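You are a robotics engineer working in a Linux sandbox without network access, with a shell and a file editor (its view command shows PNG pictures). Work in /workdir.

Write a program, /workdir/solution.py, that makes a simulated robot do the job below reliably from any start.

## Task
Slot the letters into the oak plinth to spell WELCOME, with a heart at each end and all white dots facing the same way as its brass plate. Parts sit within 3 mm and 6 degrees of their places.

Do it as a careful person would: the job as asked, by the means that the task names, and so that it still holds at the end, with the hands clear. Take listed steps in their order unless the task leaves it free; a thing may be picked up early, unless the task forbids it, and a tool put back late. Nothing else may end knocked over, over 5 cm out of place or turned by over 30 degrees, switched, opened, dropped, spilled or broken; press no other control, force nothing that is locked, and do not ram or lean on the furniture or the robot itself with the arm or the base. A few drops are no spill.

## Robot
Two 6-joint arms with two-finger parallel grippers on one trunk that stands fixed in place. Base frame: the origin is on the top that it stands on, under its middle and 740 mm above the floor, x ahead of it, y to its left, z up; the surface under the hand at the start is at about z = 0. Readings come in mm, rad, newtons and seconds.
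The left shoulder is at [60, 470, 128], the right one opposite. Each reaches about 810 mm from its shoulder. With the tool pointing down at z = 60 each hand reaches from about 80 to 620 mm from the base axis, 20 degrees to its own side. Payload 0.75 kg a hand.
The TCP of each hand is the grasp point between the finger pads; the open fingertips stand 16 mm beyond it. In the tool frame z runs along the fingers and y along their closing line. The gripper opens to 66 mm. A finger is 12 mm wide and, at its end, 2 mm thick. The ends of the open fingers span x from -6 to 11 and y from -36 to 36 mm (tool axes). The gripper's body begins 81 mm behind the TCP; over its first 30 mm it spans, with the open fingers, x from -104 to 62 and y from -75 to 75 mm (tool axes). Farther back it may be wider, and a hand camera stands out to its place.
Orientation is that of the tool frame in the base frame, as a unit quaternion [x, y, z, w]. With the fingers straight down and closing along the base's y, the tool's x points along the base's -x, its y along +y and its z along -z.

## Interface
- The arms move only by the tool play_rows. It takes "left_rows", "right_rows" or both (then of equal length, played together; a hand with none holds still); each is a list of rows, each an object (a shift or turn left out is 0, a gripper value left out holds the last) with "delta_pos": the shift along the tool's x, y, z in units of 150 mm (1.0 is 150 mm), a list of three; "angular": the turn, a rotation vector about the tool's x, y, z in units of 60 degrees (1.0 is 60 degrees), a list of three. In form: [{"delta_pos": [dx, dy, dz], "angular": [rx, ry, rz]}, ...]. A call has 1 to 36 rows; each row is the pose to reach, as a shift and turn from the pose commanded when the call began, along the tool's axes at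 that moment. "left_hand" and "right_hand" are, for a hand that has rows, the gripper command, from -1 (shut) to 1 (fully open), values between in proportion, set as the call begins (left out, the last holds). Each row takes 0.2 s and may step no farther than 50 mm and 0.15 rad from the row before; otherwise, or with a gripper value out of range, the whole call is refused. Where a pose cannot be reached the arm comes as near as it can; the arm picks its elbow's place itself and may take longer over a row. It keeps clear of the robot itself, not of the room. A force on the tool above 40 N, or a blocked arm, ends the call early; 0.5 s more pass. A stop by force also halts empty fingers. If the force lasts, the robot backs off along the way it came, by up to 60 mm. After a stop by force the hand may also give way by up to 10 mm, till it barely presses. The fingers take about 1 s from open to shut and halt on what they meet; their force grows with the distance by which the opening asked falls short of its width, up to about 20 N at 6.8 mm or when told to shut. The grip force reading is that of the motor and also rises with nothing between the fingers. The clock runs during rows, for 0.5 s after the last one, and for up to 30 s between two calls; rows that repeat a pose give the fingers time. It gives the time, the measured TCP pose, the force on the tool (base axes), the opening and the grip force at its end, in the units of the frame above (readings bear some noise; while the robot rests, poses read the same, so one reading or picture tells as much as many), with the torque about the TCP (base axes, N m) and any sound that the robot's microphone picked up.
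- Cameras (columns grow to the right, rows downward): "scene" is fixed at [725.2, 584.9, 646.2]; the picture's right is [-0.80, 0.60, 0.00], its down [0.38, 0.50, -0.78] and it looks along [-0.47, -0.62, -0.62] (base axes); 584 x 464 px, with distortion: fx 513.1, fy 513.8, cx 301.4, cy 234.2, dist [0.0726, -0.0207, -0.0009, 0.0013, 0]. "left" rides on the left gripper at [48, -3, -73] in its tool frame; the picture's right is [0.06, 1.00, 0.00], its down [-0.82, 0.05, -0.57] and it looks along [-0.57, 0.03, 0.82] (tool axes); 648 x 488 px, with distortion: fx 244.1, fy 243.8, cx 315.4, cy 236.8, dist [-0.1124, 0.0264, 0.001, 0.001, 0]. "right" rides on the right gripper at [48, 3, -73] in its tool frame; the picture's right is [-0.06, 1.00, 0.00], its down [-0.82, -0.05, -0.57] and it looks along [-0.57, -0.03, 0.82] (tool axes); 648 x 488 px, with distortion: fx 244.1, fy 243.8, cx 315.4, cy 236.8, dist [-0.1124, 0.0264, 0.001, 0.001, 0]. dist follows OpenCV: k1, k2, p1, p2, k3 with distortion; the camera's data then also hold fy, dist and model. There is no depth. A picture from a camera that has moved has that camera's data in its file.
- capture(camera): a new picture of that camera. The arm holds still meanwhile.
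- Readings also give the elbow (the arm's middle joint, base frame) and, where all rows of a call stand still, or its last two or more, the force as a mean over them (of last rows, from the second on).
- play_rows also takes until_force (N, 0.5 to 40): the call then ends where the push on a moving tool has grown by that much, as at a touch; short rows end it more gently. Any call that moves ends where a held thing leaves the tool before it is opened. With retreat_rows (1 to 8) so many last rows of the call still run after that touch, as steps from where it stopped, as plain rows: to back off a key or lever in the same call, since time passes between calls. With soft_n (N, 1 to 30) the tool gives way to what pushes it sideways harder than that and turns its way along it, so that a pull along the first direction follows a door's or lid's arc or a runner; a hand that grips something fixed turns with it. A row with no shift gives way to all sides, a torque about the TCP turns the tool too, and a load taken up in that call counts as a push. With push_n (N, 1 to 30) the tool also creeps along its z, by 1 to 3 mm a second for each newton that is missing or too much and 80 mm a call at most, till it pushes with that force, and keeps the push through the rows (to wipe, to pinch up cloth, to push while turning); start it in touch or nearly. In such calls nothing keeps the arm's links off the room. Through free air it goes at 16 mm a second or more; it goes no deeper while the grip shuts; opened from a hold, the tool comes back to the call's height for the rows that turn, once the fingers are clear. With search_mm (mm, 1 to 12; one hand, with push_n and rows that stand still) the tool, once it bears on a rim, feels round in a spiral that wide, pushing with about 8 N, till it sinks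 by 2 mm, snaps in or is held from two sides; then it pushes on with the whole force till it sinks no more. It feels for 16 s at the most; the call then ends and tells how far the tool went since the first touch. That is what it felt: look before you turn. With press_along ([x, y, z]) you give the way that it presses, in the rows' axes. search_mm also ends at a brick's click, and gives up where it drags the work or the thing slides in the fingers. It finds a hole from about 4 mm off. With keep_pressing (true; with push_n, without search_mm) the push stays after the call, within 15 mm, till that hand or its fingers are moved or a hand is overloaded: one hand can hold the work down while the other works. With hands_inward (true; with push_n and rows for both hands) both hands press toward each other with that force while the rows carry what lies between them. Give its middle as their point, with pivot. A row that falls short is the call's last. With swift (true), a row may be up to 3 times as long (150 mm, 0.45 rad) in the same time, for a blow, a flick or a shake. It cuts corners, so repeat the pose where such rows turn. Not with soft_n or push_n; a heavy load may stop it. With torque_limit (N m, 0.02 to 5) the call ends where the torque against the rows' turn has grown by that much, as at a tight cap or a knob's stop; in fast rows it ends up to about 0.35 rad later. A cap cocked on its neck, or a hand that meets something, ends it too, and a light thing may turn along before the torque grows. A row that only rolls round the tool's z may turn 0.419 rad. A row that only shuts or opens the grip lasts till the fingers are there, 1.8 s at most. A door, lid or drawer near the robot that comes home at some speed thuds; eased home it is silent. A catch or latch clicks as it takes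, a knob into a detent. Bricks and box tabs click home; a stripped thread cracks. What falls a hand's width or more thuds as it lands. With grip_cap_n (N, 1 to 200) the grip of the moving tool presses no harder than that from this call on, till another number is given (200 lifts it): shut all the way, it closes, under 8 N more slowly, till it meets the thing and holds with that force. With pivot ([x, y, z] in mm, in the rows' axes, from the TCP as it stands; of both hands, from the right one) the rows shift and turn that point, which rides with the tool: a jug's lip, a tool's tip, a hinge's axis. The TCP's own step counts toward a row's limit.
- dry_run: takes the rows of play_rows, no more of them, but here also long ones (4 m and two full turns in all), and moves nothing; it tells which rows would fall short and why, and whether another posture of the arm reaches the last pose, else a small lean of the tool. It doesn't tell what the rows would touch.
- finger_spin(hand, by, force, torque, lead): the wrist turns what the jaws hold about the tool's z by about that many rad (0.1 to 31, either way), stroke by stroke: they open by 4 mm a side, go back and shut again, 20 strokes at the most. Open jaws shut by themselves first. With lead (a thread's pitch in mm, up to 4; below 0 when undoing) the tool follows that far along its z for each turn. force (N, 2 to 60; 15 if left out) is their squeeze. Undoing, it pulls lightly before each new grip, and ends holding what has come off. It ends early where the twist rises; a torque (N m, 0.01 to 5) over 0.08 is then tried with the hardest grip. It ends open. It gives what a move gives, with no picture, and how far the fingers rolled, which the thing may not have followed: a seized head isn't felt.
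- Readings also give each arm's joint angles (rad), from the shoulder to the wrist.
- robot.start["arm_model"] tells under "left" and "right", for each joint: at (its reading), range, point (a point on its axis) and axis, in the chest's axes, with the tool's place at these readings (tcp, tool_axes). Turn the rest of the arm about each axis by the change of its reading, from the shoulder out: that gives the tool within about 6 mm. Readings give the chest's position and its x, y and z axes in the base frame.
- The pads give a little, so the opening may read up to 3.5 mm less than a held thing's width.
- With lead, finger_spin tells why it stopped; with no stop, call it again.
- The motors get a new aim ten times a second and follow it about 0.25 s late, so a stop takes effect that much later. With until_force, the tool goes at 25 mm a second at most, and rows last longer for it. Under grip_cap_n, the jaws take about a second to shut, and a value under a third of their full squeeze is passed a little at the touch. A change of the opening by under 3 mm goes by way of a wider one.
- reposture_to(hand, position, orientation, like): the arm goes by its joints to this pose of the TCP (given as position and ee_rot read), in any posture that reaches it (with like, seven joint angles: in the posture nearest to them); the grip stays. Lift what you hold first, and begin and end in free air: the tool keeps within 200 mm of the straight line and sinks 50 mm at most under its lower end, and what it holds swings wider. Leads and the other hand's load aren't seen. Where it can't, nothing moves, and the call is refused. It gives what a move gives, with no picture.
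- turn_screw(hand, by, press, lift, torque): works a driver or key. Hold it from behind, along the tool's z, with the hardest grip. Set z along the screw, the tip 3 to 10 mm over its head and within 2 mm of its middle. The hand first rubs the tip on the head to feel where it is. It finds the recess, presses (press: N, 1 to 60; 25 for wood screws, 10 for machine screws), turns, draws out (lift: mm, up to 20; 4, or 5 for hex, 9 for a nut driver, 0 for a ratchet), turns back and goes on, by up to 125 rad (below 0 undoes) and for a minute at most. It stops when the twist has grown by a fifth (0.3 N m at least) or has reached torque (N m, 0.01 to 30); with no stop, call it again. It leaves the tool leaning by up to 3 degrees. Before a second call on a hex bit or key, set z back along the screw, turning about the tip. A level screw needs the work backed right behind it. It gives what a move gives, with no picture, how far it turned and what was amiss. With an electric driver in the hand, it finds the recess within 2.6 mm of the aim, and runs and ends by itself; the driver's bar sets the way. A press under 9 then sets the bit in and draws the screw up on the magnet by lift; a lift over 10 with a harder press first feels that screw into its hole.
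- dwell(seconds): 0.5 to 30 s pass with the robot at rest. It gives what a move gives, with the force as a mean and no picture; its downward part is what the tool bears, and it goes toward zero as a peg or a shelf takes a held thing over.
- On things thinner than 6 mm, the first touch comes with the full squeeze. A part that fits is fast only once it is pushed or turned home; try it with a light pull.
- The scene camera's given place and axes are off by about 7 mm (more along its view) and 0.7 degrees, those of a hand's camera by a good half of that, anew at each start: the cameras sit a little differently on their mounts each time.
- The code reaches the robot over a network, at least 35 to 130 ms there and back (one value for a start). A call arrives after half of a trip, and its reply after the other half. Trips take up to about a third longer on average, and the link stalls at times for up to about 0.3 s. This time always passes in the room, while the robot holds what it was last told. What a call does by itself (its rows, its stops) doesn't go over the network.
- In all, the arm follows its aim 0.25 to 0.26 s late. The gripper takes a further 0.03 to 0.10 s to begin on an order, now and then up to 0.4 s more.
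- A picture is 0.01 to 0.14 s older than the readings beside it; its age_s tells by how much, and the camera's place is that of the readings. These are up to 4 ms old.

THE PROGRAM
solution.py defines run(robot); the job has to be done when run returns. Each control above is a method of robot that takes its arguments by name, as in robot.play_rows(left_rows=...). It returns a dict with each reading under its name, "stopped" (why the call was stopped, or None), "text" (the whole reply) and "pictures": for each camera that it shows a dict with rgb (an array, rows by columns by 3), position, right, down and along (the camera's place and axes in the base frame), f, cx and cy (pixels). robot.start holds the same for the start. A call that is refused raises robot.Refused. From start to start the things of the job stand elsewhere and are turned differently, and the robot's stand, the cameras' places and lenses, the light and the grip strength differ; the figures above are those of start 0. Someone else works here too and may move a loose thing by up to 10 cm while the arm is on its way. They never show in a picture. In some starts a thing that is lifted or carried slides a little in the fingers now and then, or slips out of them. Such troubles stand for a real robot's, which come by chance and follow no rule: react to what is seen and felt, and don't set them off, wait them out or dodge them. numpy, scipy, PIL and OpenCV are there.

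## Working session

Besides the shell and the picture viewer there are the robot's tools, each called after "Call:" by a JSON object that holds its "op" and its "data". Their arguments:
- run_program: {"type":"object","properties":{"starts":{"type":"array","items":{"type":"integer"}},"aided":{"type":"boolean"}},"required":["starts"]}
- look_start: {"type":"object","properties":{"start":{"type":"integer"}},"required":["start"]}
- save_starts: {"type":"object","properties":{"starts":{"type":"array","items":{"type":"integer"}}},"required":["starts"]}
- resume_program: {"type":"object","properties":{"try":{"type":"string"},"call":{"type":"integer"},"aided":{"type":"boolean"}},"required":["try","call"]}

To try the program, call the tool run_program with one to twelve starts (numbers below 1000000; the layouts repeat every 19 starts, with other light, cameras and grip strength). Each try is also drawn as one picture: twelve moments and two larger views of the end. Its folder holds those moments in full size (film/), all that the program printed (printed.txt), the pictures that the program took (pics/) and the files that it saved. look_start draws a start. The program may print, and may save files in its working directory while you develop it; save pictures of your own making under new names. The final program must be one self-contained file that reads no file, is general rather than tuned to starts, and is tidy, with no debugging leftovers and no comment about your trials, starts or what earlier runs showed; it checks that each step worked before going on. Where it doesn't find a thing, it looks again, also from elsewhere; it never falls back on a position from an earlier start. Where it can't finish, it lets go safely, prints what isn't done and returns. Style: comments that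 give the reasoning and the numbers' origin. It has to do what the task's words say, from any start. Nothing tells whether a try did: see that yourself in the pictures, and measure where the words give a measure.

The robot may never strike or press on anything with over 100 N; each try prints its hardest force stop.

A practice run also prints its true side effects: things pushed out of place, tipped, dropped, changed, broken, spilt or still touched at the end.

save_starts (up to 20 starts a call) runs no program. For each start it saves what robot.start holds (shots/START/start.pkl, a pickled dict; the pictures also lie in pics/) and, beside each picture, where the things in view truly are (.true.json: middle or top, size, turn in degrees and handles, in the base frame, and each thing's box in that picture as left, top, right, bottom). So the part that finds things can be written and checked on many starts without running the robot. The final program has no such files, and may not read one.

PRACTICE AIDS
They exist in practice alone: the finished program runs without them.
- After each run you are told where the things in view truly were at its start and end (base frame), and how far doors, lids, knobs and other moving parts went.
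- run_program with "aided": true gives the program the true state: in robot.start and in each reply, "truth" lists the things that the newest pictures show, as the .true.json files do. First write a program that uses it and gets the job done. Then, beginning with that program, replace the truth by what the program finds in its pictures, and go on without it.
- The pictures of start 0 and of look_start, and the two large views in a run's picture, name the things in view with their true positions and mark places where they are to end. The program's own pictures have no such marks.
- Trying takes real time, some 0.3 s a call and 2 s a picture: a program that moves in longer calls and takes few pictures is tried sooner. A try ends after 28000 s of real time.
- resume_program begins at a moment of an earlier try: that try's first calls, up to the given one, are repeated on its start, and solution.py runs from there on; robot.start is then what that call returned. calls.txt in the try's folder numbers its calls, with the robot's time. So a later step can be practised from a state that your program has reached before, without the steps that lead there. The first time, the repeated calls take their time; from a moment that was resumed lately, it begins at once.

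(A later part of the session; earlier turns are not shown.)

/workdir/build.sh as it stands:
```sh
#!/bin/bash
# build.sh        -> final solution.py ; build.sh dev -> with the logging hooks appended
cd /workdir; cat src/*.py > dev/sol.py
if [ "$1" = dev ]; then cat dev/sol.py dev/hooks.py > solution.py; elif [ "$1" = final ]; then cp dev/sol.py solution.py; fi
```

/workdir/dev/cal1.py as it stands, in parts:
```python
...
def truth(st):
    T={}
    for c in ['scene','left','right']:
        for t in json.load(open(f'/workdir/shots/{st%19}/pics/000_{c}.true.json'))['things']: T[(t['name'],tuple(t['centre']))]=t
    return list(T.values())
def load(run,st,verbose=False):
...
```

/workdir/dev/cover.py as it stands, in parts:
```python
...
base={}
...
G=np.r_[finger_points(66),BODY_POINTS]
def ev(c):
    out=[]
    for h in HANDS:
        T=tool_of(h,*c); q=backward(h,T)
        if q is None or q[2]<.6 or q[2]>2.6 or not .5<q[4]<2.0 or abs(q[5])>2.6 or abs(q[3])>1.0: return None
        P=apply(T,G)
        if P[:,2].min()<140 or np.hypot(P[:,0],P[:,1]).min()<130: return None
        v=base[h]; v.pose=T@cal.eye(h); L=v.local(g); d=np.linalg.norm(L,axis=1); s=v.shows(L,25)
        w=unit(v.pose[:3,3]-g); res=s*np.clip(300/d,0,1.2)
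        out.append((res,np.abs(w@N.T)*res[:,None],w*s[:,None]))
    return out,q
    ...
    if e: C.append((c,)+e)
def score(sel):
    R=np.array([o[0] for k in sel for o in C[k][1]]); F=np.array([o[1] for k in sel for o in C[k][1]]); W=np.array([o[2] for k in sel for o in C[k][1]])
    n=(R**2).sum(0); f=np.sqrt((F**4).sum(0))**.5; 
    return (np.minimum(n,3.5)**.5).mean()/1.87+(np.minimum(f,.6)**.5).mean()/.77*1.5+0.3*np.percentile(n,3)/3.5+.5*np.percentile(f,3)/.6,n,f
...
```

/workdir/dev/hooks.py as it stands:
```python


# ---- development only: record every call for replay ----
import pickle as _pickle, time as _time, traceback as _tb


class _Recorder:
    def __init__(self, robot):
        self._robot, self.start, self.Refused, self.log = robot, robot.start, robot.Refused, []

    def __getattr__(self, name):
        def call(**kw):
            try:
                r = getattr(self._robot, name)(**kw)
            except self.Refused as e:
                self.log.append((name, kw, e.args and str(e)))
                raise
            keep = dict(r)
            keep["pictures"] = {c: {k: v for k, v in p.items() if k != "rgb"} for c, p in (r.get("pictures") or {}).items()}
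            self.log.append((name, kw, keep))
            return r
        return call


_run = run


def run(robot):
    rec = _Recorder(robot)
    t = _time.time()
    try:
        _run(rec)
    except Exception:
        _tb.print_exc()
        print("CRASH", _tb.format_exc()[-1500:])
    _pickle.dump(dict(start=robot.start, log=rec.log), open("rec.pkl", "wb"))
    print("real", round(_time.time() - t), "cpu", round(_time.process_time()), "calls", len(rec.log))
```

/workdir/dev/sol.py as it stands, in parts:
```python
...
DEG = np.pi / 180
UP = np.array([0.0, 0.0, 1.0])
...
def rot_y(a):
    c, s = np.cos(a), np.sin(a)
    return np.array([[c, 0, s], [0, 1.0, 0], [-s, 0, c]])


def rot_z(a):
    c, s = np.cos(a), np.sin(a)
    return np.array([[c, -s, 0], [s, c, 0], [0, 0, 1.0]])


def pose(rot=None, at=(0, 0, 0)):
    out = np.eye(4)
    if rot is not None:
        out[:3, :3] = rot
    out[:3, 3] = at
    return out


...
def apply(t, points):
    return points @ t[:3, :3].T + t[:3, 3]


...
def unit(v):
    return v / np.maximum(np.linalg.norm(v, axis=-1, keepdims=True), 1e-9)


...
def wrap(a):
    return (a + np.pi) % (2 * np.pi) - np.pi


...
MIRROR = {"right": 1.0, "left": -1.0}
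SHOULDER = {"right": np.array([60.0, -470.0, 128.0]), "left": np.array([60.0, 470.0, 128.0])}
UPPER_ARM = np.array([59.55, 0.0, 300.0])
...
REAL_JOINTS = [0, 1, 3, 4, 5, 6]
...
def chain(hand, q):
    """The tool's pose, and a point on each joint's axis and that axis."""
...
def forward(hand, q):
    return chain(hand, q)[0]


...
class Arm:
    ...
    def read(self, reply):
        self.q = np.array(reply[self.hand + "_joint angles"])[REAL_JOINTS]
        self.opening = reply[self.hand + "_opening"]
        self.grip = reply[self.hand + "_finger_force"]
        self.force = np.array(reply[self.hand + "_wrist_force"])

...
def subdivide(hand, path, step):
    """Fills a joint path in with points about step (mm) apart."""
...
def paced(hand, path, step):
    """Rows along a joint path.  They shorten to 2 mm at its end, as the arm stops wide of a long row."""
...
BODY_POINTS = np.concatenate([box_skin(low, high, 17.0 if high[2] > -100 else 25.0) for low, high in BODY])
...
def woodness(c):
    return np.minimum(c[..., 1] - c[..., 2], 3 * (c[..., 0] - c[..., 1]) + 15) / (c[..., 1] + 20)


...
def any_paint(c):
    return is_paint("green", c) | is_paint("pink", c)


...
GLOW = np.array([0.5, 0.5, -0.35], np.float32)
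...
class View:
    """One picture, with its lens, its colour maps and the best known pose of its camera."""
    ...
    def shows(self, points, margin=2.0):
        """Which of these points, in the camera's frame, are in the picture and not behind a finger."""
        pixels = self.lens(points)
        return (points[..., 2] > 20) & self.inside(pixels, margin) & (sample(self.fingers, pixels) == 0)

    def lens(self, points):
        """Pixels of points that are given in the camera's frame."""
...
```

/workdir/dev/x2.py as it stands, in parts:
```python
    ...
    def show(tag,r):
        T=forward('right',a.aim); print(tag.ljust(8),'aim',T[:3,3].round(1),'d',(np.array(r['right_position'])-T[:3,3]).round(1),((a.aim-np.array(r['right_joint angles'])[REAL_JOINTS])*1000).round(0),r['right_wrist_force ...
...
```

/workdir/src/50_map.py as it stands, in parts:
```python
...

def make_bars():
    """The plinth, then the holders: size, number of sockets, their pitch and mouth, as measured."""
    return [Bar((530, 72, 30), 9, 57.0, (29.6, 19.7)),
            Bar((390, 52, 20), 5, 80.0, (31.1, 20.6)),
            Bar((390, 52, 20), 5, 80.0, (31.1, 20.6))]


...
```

View /workdir/v/a.png

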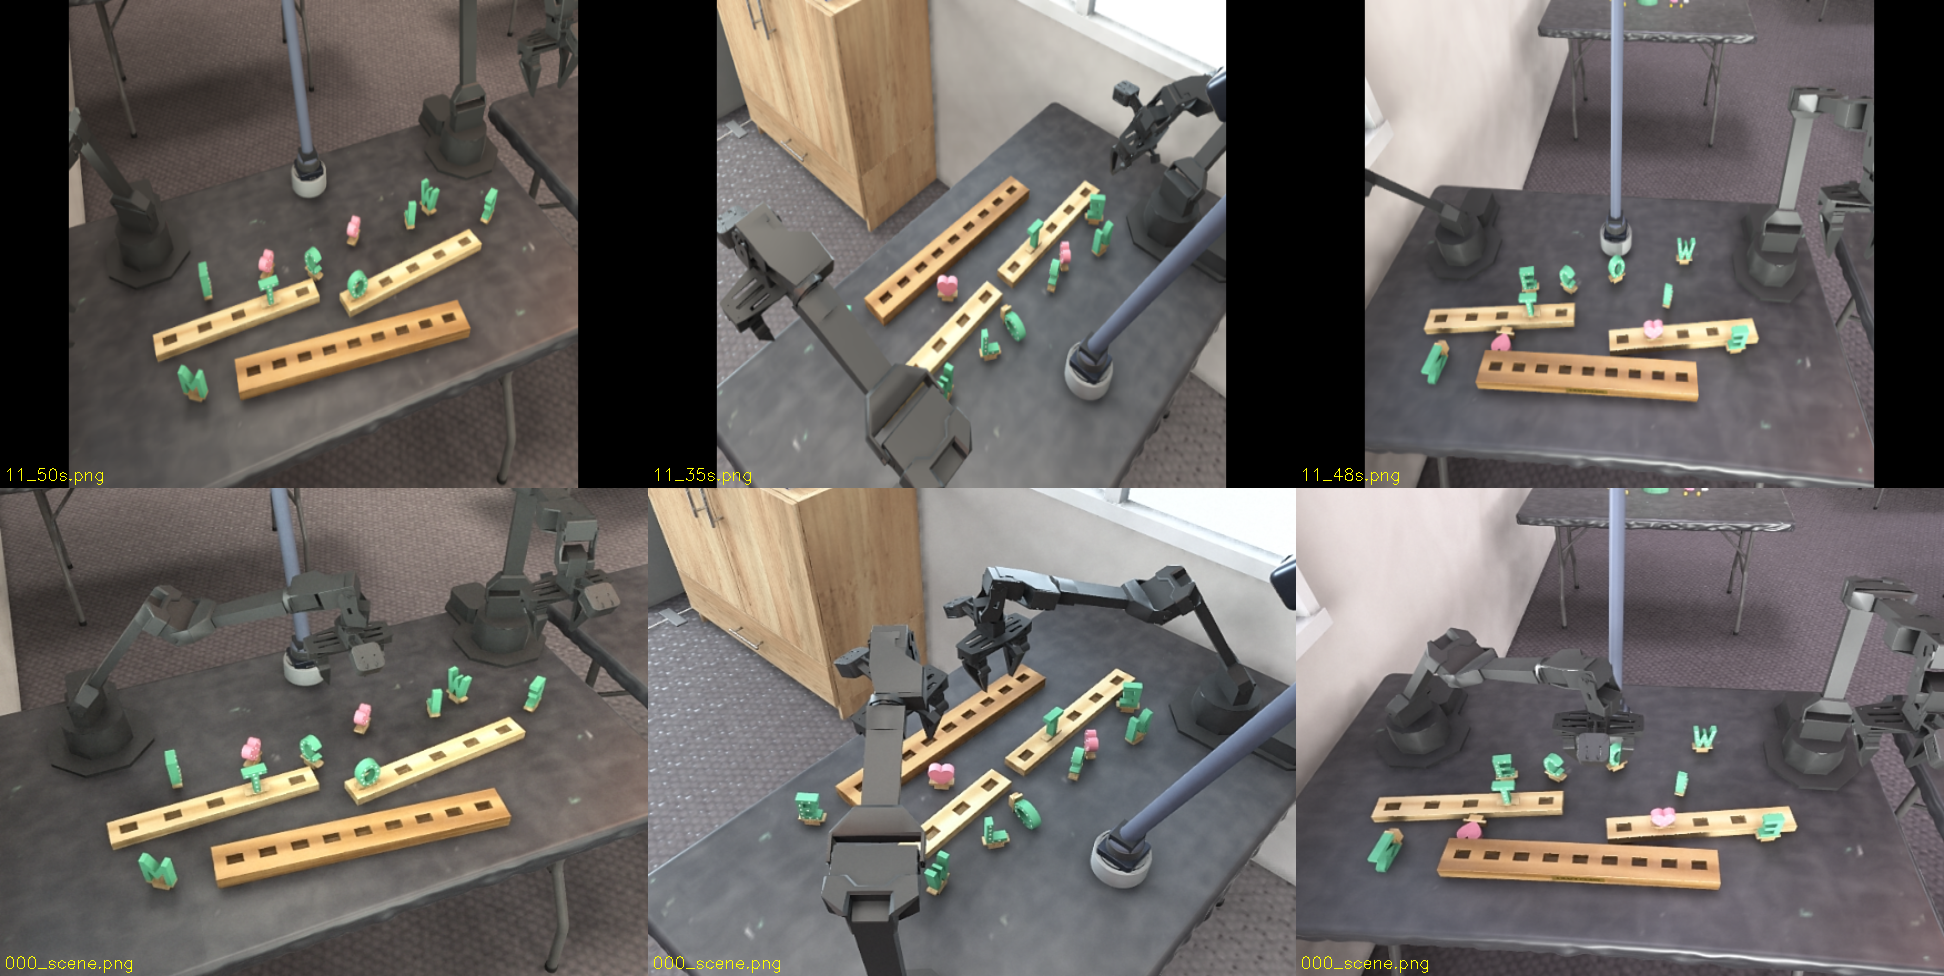

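```bash
cd /workdir
cat > src/70_room.py <<'EOF'
# ---------------------------------------------------------------------------
# What the arms must keep clear of
# ---------------------------------------------------------------------------

# The table ends about 700 mm to either side, and a wall may stand right there.
SIDE_LIMIT = 665.0
FRONT_LIMIT = 780.0
TRUNK_RADIUS = 48.0
# An arm's base: the plate's radius and height, then the column's.
PLATE, COLUMN = (118.0, 9.0), (72.0, 190.0)
LINK_RADIUS = 36.0
PARK = np.array([0.0, -0.2, 1.45, 0.0, 1.75, 0.0])


def box_distance(local, half):
    beyond = np.abs(local) - half
    return np.linalg.norm(np.maximum(beyond, 0), axis=-1) + np.minimum(beyond.max(-1), 0)


def fixed_clearance(points):
    """How far points are from the table, the room's sides, the trunk and the arms' bases."""
    x, y, z = np.moveaxis(points, -1, 0)
    from_waist = np.hypot(x - SHOULDER["left"][0], np.abs(y) - SHOULDER["left"][1])
    return np.minimum.reduce([z, SIDE_LIMIT - np.abs(y), FRONT_LIMIT - x, np.hypot(x, y) - TRUNK_RADIUS]
                             + [np.maximum(from_waist - radius, z - top) for radius, top in (PLATE, COLUMN)])


class Obstacles:
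    """The fixed things and a set of boxes, each a pose of its middle and its half size."""

    def __init__(self, boxes):
        self.places = np.array([at[:3, 3] for at, _ in boxes])
        self.turns = np.array([at[:3, :3] for at, _ in boxes])
        self.halves = np.array([half for _, half in boxes])

    def box_clearance(self, points, enough=40.0):
        """How far each point is from the nearest box, up to enough."""
        middle = points.mean(0)
        reach = np.linalg.norm(points - middle, axis=1).max() + enough
        out = np.full(len(points), enough)
        near = box_distance(np.einsum("ni,nij->nj", middle - self.places, self.turns), self.halves) < reach
        for place, turn, half in zip(self.places[near], self.turns[near], self.halves[near]):
            out = np.minimum(out, box_distance((points - place) @ turn, half))
        return out

    def clearance(self, points):
        return np.minimum(self.box_clearance(points), fixed_clearance(points)).min()

    def arm_clearance(self, hand, q, tool):
        """The room round the gripper's body and the links, also from the arm's own upper arm."""
        joints = chain(hand, q)[1]
        shoulder, elbow, wrist = joints[1:4]
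        kink = shoulder + rot_z(MIRROR[hand] * q[0]) @ rot_y(q[1]) @ (UPPER_ARM * UP)
        body = apply(tool, BODY_POINTS)
        upper = unit(kink - shoulder)
        along = ((body - shoulder) @ upper).clip(0, UPPER_ARM[2])
        own = np.linalg.norm(body - shoulder - along[:, None] * upper, axis=1).min()
        links = np.r_[np.linspace(wrist, elbow, 4), [kink]]
        spare = np.minimum(self.box_clearance(links, 80.0), fixed_clearance(links)).min()
        return min(self.clearance(body), min(own, spare) - LINK_RADIUS)


EOF
./build.sh; cd dev; python - <<'EOF'
s=open('cover.py').read()
s=s.replace("        v=base[h]; v.pose","        if OB.arm_clearance(h,q,T)<15 or OB.clearance(P)<20: return None\n        v=base[h]; v.pose")
s=s.replace("def ev(c):","OB=Obstacles([(pose(at=(300,0,50)),np.array([500,700,50.]))])\ndef ev(c):")
s=s.replace("def score(sel):","FIX=[(400,-250,220,90,0),(400,-180,200,0,0)]; C+=[(c,)+ev(c) for c in FIX]\ndef score(sel):\n    sel=list(sel)+[-1,-2]").replace("n,3.5)","n,4.5)").replace("/1.87","/2.1")
s+='''
import itertools
Q=[PARK]+[C[k][2] for k in [-2]+sel+[-1]]; cs=[None]+[C[k][0] for k in [-2]+sel+[-1]]
Dm=np.zeros((len(Q),len(Q)))
for i,j in itertools.combinations(range(len(Q)),2):
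    p=subdivide('right',[Q[i],Q[j]],40); cl=min(min(OB.arm_clearance('right',q,forward('right',q)),OB.clearance(apply(forward('right',q),G[:240]))) for q in p)
    Dm[i,j]=Dm[j,i]=len(p)+5*max(0,18-cl)
best=min(([0,1]+list(p)+[0] for p in itertools.permutations(range(2,len(Q)))),key=lambda t:sum(Dm[a,b] for a,b in zip(t,t[1:])))
print([tuple(int(a) for a in cs[k]) for k in best[1:-1]],[Dm[a,b].round() for a,b in zip(best,best[1:])])
'''
open('cover.py','w').write(s)
EOF
python cover.py
```

```text
8 3.1180327004695547 [1.52 2.49 2.91 4.85] [0.13 0.54 0.61 0.78]
8 3.1442216832125824 [1.71 2.62 3.08 4.98] [0.25 0.55 0.61 0.78]
8 3.1442216832125824 [1.71 2.62 3.08 4.98] [0.25 0.55 0.61 0.78]
(310, -490, 160, 105, 0) [-0.08 -0.33  2.14  0.    1.33 -1.91]
(180, -370, 180, 75, -15) [ 0.44 -0.83  2.41  0.2   1.4  -0.89]
(160, -270, 200, 15, 15) [ 0.96 -0.32  2.02  0.17  1.64  0.69]
(480, -500, 200, 105, 0) [-0.07  0.21  1.39  0.    1.54 -1.9 ]
(450, -220, 200, 135, -45) [ 0.3   0.57  1.02  0.72  1.89 -1.95]
(390, -380, 160, 0, -45) [ 0.44 -0.4   2.41 -0.68  0.5   0.95]
(380, -410, 200, -90, 0) [ 0.19 -0.11  1.79 -0.    1.46  1.76]
(250, 10, 220, 75, -30) [ 1.17  0.2   1.43  0.08  1.   -0.17]
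[(400, -250, 220, 90, 0), (180, -370, 180, 75, -15), (310, -490, 160, 105, 0), (480, -500, 200, 105, 0), (450, -220, 200, 135, -45), (250, 10, 220, 75, -30), (160, -270, 200, 15, 15), (400, -180, 200, 0, 0), (380, -410, 200, -90, 0), (390, -380, 160, 0, -45)] [np.float64(15.0), np.float64(8.0), np.float64(7.0), np.float64(6.0), np.float64(9.0), np.float64(12.0), np.float64(12.0), np.float64(8.0), np.float64(14.0), np.float64(16.0), np.float64(8.0)]
```

```bash
cd /workdir; python - <<'EOF'
s=open('src/50_map.py').read()
s=s.replace('''def make_bars():''','''def find_bars(bars, views):
    """The likeliest (x, y, yaw) of each bar, from the views laid flat on its top; None where it doesn't show."""
    cell = 4.0
    grid = np.stack(np.meshgrid(np.arange(-40, 800, cell), np.arange(-700, 700, cell)), -1)
    spots, taken = [], np.zeros(grid.shape[:2], bool)
    for bar in bars:
        total, weights = np.zeros((2,) + grid.shape[:2], np.float32)
        for view in views:
            local = view.local(np.dstack([grid, np.full(grid.shape[:2], bar.top)]))
            colours = view.colours(view.lens(local))
            # Near and steep views show the sockets best.
            weight = view.shows(local) * ~any_paint(colours) * (view.pose[2, 3] / np.sum(local ** 2, -1)) ** 2 * 1e6
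            total += weight * np.log(colours @ GLOW * np.where(woodness(colours) > 0.02, 1, 0.6) + 20).astype(np.float32)
            weights += weight
        known = ((weights > 0) & ~taken).astype(np.float32)
        light = known * total / np.maximum(weights, 1e-9)
        best = (0.0, None)
        patch = np.stack(np.meshgrid(*[np.arange(-71, 72) * cell] * 2), -1)
        for yaw in np.arange(0, 180, 2) * DEG:
            local = np.abs(patch @ rot_z(yaw)[:2, :2])
            beyond = (local - bar.size[:2] / 2).max(-1)
            off_socket = np.maximum(np.abs(local[..., :1] - bar.sockets).min(-1) - bar.mouth[0] / 2,
                                    local[..., 1] - bar.mouth[1] / 2)
            means, shares = [], []
            for zone in ((beyond < -2) & (off_socket > 3), off_socket < -1, (beyond > 2) & (beyond < 16)):
                zone = zone.astype(np.float32) / zone.sum()
                shares.append(cv2.filter2D(known, -1, zone, borderType=cv2.BORDER_CONSTANT))
                means.append(cv2.filter2D(light, -1, zone, borderType=cv2.BORDER_CONSTANT) / (shares[-1] + 1e-4))
            # The top is lighter than its sockets and than the table round it.
            score = np.sqrt(np.maximum(means[0] - means[1], 0) * np.maximum(means[0] - means[2], 0)) * shares[0]
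            if score.max() > best[0]:
                best = (score.max(), np.r_[grid.reshape(-1, 2)[score.argmax()], yaw])
        spots.append(best[1] if best[0] > 0.2 else None)
        bar.score = best[0]
        if spots[-1] is not None:
            taken |= np.all(np.abs((grid - best[1][:2]) @ rot_z(best[1][2])[:2, :2]) < bar.size[:2] / 2, -1)
    return spots


def make_bars():''')
open('src/50_map.py','w').write(s)
EOF
./build.sh; cat > dev/replay.py <<'EOF'
from cal1 import *
import glob
from PIL import Image
def records(run,st):
    d=glob.glob(f'/workdir/runs/{run}_start{st}')[0]; D=pickle.load(open(d+'/rec.pkl','rb'))
    files=[f for f in sorted(glob.glob(d+'/pics/*.png')) if not f.split('/')[-1].startswith('000_')]
    k=0
    for name,kw,r in D['log']:
        if isinstance(r,dict):
            for c,p in r['pictures'].items():
                assert files[k].endswith(c+'.png'),(files[k],c); p['file']=files[k]; k+=1
    return D
def with_rgb(p): return dict(p,rgb=np.array(Image.open(p['file']).convert('RGB')))
def views(D):
    last=D['start']; V=[]
    for name,kw,r in D['log']:
        if name=='capture':
            c=kw['camera']; V.append(View(c,with_rgb(r['pictures'][c]),*(() if c=='scene' else (np.array(last[c+'_joint angles'])[REAL_JOINTS],last[c+'_opening']))))
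        elif isinstance(r,dict) and 'left_position' in r: last=r
    return V
EOF
cd dev; cat > fb.py <<'EOF'
from replay import *
def check(st,V):
    bars=make_bars(); t=time.time(); sp=find_bars(bars,V); tb=[t for t in truth(st) if 'dotted' not in t['name']]; out=[]
    for b,s in zip(bars,sp):
        if s is None: out.append(f'none {b.score:.2f}'); continue
        c=min([t for t in tb if ('oak' in t['name'])==(b.top==30)],key=lambda t:np.linalg.norm(s[:2]-t['centre'][:2]))
        out.append(f"{b.score:.2f} d{np.round(s[:2]-c['centre'][:2])} {wrap(2*(s[2]-c['yaw']*DEG))/2/DEG:.0f}")
    print(st,' | '.join(out),round(time.time()-t,1))
for st in range(19):
    S=pickle.load(open(f'/workdir/shots/{st}/start.pkl','rb')); check(st,[View('scene',S['pictures']['scene'])])
for st in (19,21,22,23,24,25,26,29,30,33): check(st,views(records('010',st))[:1])
EOF
python fb.py
```

```text
0 0.77 d[ 11. -17.] 0 | 0.63 d[ 15. -21.] 0 | 0.53 d[ 11. -15.] 0 8.2
1 0.69 d[18. 33.] 0 | 0.62 d[23. 31.] 0 | 0.56 d[19. 45.] 0 8.2
2 0.65 d[6. 5.] 0 | 0.68 d[5. 3.] 0 | 0.56 d[145. 147.] -6 8.1
3 0.70 d[11. -1.] -1 | 0.68 d[13. -4.] -1 | 0.65 d[199. 133.] 6 7.9
4 0.31 d[ 124. -612.] -66 | 0.64 d[11. 13.] 0 | 0.35 d[179. 141.] 4 8.0
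5 0.76 d[ 6. -2.] -1 | 0.65 d[ 7. -3.] 0 | 0.53 d[19. 13.] 0 7.9
6 0.76 d[ 1. -2.] 0 | 0.69 d[  99. -153.] 2 | 0.64 d[-1. -5.] 0 8.4
7 0.76 d[ 3. -1.] 0 | 0.68 d[ 3. -1.] 0 | 0.68 d[7. 1.] 0 8.2
8 0.69 d[-7.  6.] -1 | 0.67 d[121. 139.] -2 | 0.66 d[-7. -1.] 0 8.5
9 0.74 d[-11. -15.] -1 | 0.73 d[ -9. -17.] 0 | 0.62 d[ -9. -21.] 0 9.3
10 0.52 d[  3. -14.] 1 | 0.56 d[  7. -15.] 0 | 0.49 d[  5. -21.] 0 8.4
11 0.60 d[-7. 16.] 0 | 0.62 d[-3. 19.] 0 | 0.66 d[13.  3.] 0 8.4
12 0.73 d[  1. -13.] 0 | 0.70 d[157.  91.] -8 | 0.69 d[  1. -15.] 0 8.2
13 0.76 d[-9. -1.] 0 | 0.70 d[  95. -111.] 1 | 0.69 d[-11.  -1.] 0 8.3
14 0.62 d[-4.  1.] -1 | 0.63 d[-5.  4.] 0 | 0.50 d[-5.  1.] -1 8.2
15 0.75 d[8. 1.] -1 | 0.76 d[ 161. -123.] -8 | 0.59 d[9. 3.] 0 8.1
16 0.60 d[4. 1.] 0 | 0.54 d[6. 0.] 0 | 0.52 d[ 138. -156.] 4 7.9
17 0.82 d[ 4. 10.] 1 | 0.80 d[3. 9.] 0 | 0.74 d[3. 7.] 0 8.3
18 0.73 d[-13.   0.] 0 | 0.71 d[-21.  -1.] 1 | 0.65 d[103. 157.] -6 8.1
19 0.58 d[-13.  15.] 2 | 0.64 d[-9.  7.] 2 | 0.63 d[-21.  17.] 2 8.1
21 0.63 d[-10.  29.] 0 | 0.60 d[-11.  23.] 2 | 0.70 d[ 5. 31.] 2 8.2
22 0.61 d[  7. -21.] -1 | 0.55 d[  7. -27.] 0 | 0.52 d[  9. -20.] -1 7.9
23 0.79 d[-8. 16.] -2 | 0.72 d[175. 141.] -4 | 0.69 d[-9. 21.] 0 8.4
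24 0.68 d[ 2. 22.] -1 | 0.78 d[211. 157.] 18 | 0.75 d[151. 173.] 18 9.0
25 0.75 d[17.  2.] 0 | 0.64 d[15.  1.] 0 | 0.63 d[31. 17.] 0 8.3
26 0.77 d[15. 19.] 0 | 0.79 d[15. 15.] 0 | 0.74 d[19. 21.] 0 8.3
29 0.76 d[ 3. -2.] -1 | 0.77 d[3. 1.] 0 | 0.77 d[ 5. -5.] 0 8.4
30 0.83 d[ 1. -8.] 0 | 0.77 d[-3. -9.] 0 | 0.77 d[13.  7.] 0 8.6
33 0.71 d[ 4. -7.] -1 | 0.71 d[155. 160.] -6 | 0.69 d[ 3. -8.] 0 8.6
```

```bash
cd /workdir; python - <<'EOF'
s=open('src/50_map.py').read()
a=s.index("def find_bars("); b=s.index("def make_bars():")
s=s[:a]+'''def laid_flat(views, points):
    """The mean log brightness of wood at points, and where any view shows them."""
    total, weights = np.zeros((2,) + points.shape[:-1], np.float32)
    for view in views:
        local = view.local(points)
        colours = view.colours(view.lens(local))
        # Near and steep views show the sockets best.
        weight = view.shows(local) * ~any_paint(colours) * (1e3 * view.pose[2, 3] / np.sum(local ** 2, -1)) ** 2
        total += weight * np.log(np.maximum(colours @ GLOW, 0) * np.where(woodness(colours) > 0.02, 1, 0.6) + 20)
        weights += weight
    return total / np.maximum(weights, 1e-9), weights > 0


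def find_bars(bars, views):
    """The (x, y, yaw) of the plinth and of each holder, or None where it doesn't show."""
    cell = 4.0
    grid = np.stack(np.meshgrid(np.arange(40, 760, cell), np.arange(-660, 660, cell)), -1)
    spots, free = [], np.ones(grid.shape[:2], bool)
    for bar, count in ((bars[0], 1), (bars[1], 2)):
        light, known = laid_flat(views, np.dstack([grid, np.full(grid.shape[:2], bar.top)]))
        known = (known & free).astype(np.float32)
        best, best_yaw = np.zeros((2,) + known.shape)
        for yaw in np.arange(0, 180, 2.5) * DEG:
            span = (np.abs(rot_z(yaw)[:2, :2]) @ (bar.size[:2] / 2 + 16) / cell).astype(int)
            local = np.abs(np.stack(np.meshgrid(*[np.arange(-n, n + 1) * cell for n in span]), -1) @ rot_z(yaw)[:2, :2])
            beyond = (local - bar.size[:2] / 2).max(-1)
            off_socket = np.maximum(np.abs(local[..., :1] - bar.sockets).min(-1) - bar.mouth[0] / 2,
                                    local[..., 1] - bar.mouth[1] / 2)
            zones = ((beyond < -2) & (off_socket > 3), off_socket < -1, (beyond > 2) & (beyond < 16))
            shares, sums = ([cv2.filter2D(image, -1, zone.astype(np.float32) / zone.sum(), borderType=cv2.BORDER_CONSTANT)
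                             for zone in zones] for image in (known, known * light))
            top, sockets, table = np.array(sums) / (np.array(shares) + 1e-3)
            # The top is lighter than its sockets and than the table round it.
            score = np.sqrt(np.maximum(top - sockets, 0) * np.maximum(top - table, 0)) * np.minimum(*shares[:2])
            best, best_yaw = np.maximum(best, score), np.where(score > best, yaw, best_yaw)
        for _ in range(count):
            peak = np.unravel_index(np.argmax(best * free), best.shape)
            # A bar in full view scores 0.5 to 0.8.
            spots.append(np.r_[grid[peak], best_yaw[peak]] if best[peak] > 0.35 else None)
            bar.score = getattr(bar,'score',[])+[best[peak]]
            if spots[-1] is not None:
                local = np.abs((grid - grid[peak]) @ rot_z(best_yaw[peak])[:2, :2])
                free &= np.any(local > (bar.size[:2] / 2 + 6 if count == 1 else bar.size[:2] - 12), -1)
    return spots


'''+s[b:]
open('src/50_map.py','w').write(s)
EOF
./build.sh; cd dev; sed -i 's/for b,s in zip(bars,sp):/for b,s,sc in zip(bars,sp,bars[0].score+bars[1].score):/; s/b.score:/sc:/g' fb.py; python fb.py
```

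```text
0 0.77 d[ 11. -17.] 0 | 0.61 d[ 15. -21.] 0 | 0.53 d[ 11. -15.] 0 3.6
1 0.68 d[18. 33.] 0 | 0.62 d[23. 31.] 0 | 0.55 d[19. 45.] 0 3.7
2 0.65 d[6. 5.] -2 | 0.65 d[5. 3.] 0 | 0.52 d[8. 7.] 1 3.4
3 0.67 d[11. -1.] 1 | 0.66 d[13. -4.] 1 | 0.54 d[15.  1.] -2 3.7
4 none 0.28 | 0.62 d[11. 13.] 0 | none 0.34 3.8
5 0.72 d[ 6. -2.] -1 | 0.60 d[ 7. -3.] 0 | 0.38 d[ 6. -5.] -1 3.5
6 0.78 d[ 1. -2.] 0 | 0.64 d[-1. -5.] 0 | 0.59 d[3. 1.] 0 3.8
7 0.73 d[ 3. -1.] -1 | 0.68 d[ 3. -1.] 0 | 0.66 d[7. 1.] 0 3.6
8 0.67 d[-7.  2.] 1 | 0.63 d[-4.  7.] -0 | 0.63 d[-7. -1.] 0 3.7
9 0.78 d[-11. -15.] 0 | 0.70 d[ -9. -17.] 0 | 0.57 d[ -9. -21.] 1 3.6
10 0.56 d[  3. -14.] 0 | 0.54 d[  7. -15.] 0 | 0.47 d[  5. -21.] -0 3.6
11 0.60 d[-7. 16.] 0 | 0.59 d[-3. 19.] 0 | 0.52 d[-3. 17.] 0 3.8
12 0.70 d[  1. -13.] 0 | 0.68 d[  1. -15.] 0 | 0.62 d[  1. -21.] 0 3.6
13 0.77 d[-9. -1.] 0 | 0.61 d[-11.  -1.] 0 | 0.45 d[-9.  1.] 1 3.5
14 0.62 d[-4.  1.] -1 | 0.58 d[-5.  0.] -1 | 0.48 d[-5.  1.] 1 3.8
15 0.77 d[8. 1.] -1 | 0.51 d[9. 1.] 0 | 0.51 d[9. 3.] 0 3.6
16 0.58 d[4. 1.] -2 | 0.47 d[4. 6.] 1 | 0.46 d[ 6. -4.] 0 3.7
17 0.78 d[ 4. 10.] 1 | 0.80 d[3. 9.] 0 | 0.66 d[3. 7.] 0 3.7
18 0.77 d[-13.   0.] 1 | 0.61 d[-21.  -1.] 1 | 0.53 d[-13.  -3.] 0 3.6
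19 0.56 d[-13.  15.] 0 | 0.60 d[-21.  17.] 2 | 0.59 d[-9.  7.] 2 3.8
21 0.61 d[-10.  29.] 1 | 0.57 d[-11.  23.] 0 | 0.42 d[-28. 115.] 1 3.4
22 0.64 d[  7. -21.] 1 | 0.51 d[  5. -20.] 1 | 0.41 d[   7. -107.] 0 3.7
23 0.79 d[-4. 16.] -0 | 0.68 d[-9. 21.] 0 | 0.54 d[-5. 15.] 0 3.6
24 0.67 d[ 2. 22.] -1 | 0.55 d[ 3. 29.] 0 | 0.46 d[ 2. 19.] -1 4.2
25 0.74 d[17.  2.] 0 | 0.59 d[15.  1.] 0 | 0.38 d[19.  3.] 0 3.9
26 0.73 d[15. 19.] 1 | 0.79 d[15. 15.] 0 | 0.71 d[19. 21.] 0 3.4
29 0.77 d[ 3. -2.] 0 | 0.75 d[ 5. -5.] -0 | 0.72 d[3. 1.] 0 3.6
30 0.83 d[ 1. -8.] 0 | 0.72 d[-3. -9.] 0 | 0.63 d[ 1. -7.] 0 3.6
33 0.71 d[ 4. -7.] -1 | 0.63 d[ 7. -8.] -1 | 0.54 d[ 3. -7.] 1 3.6
```

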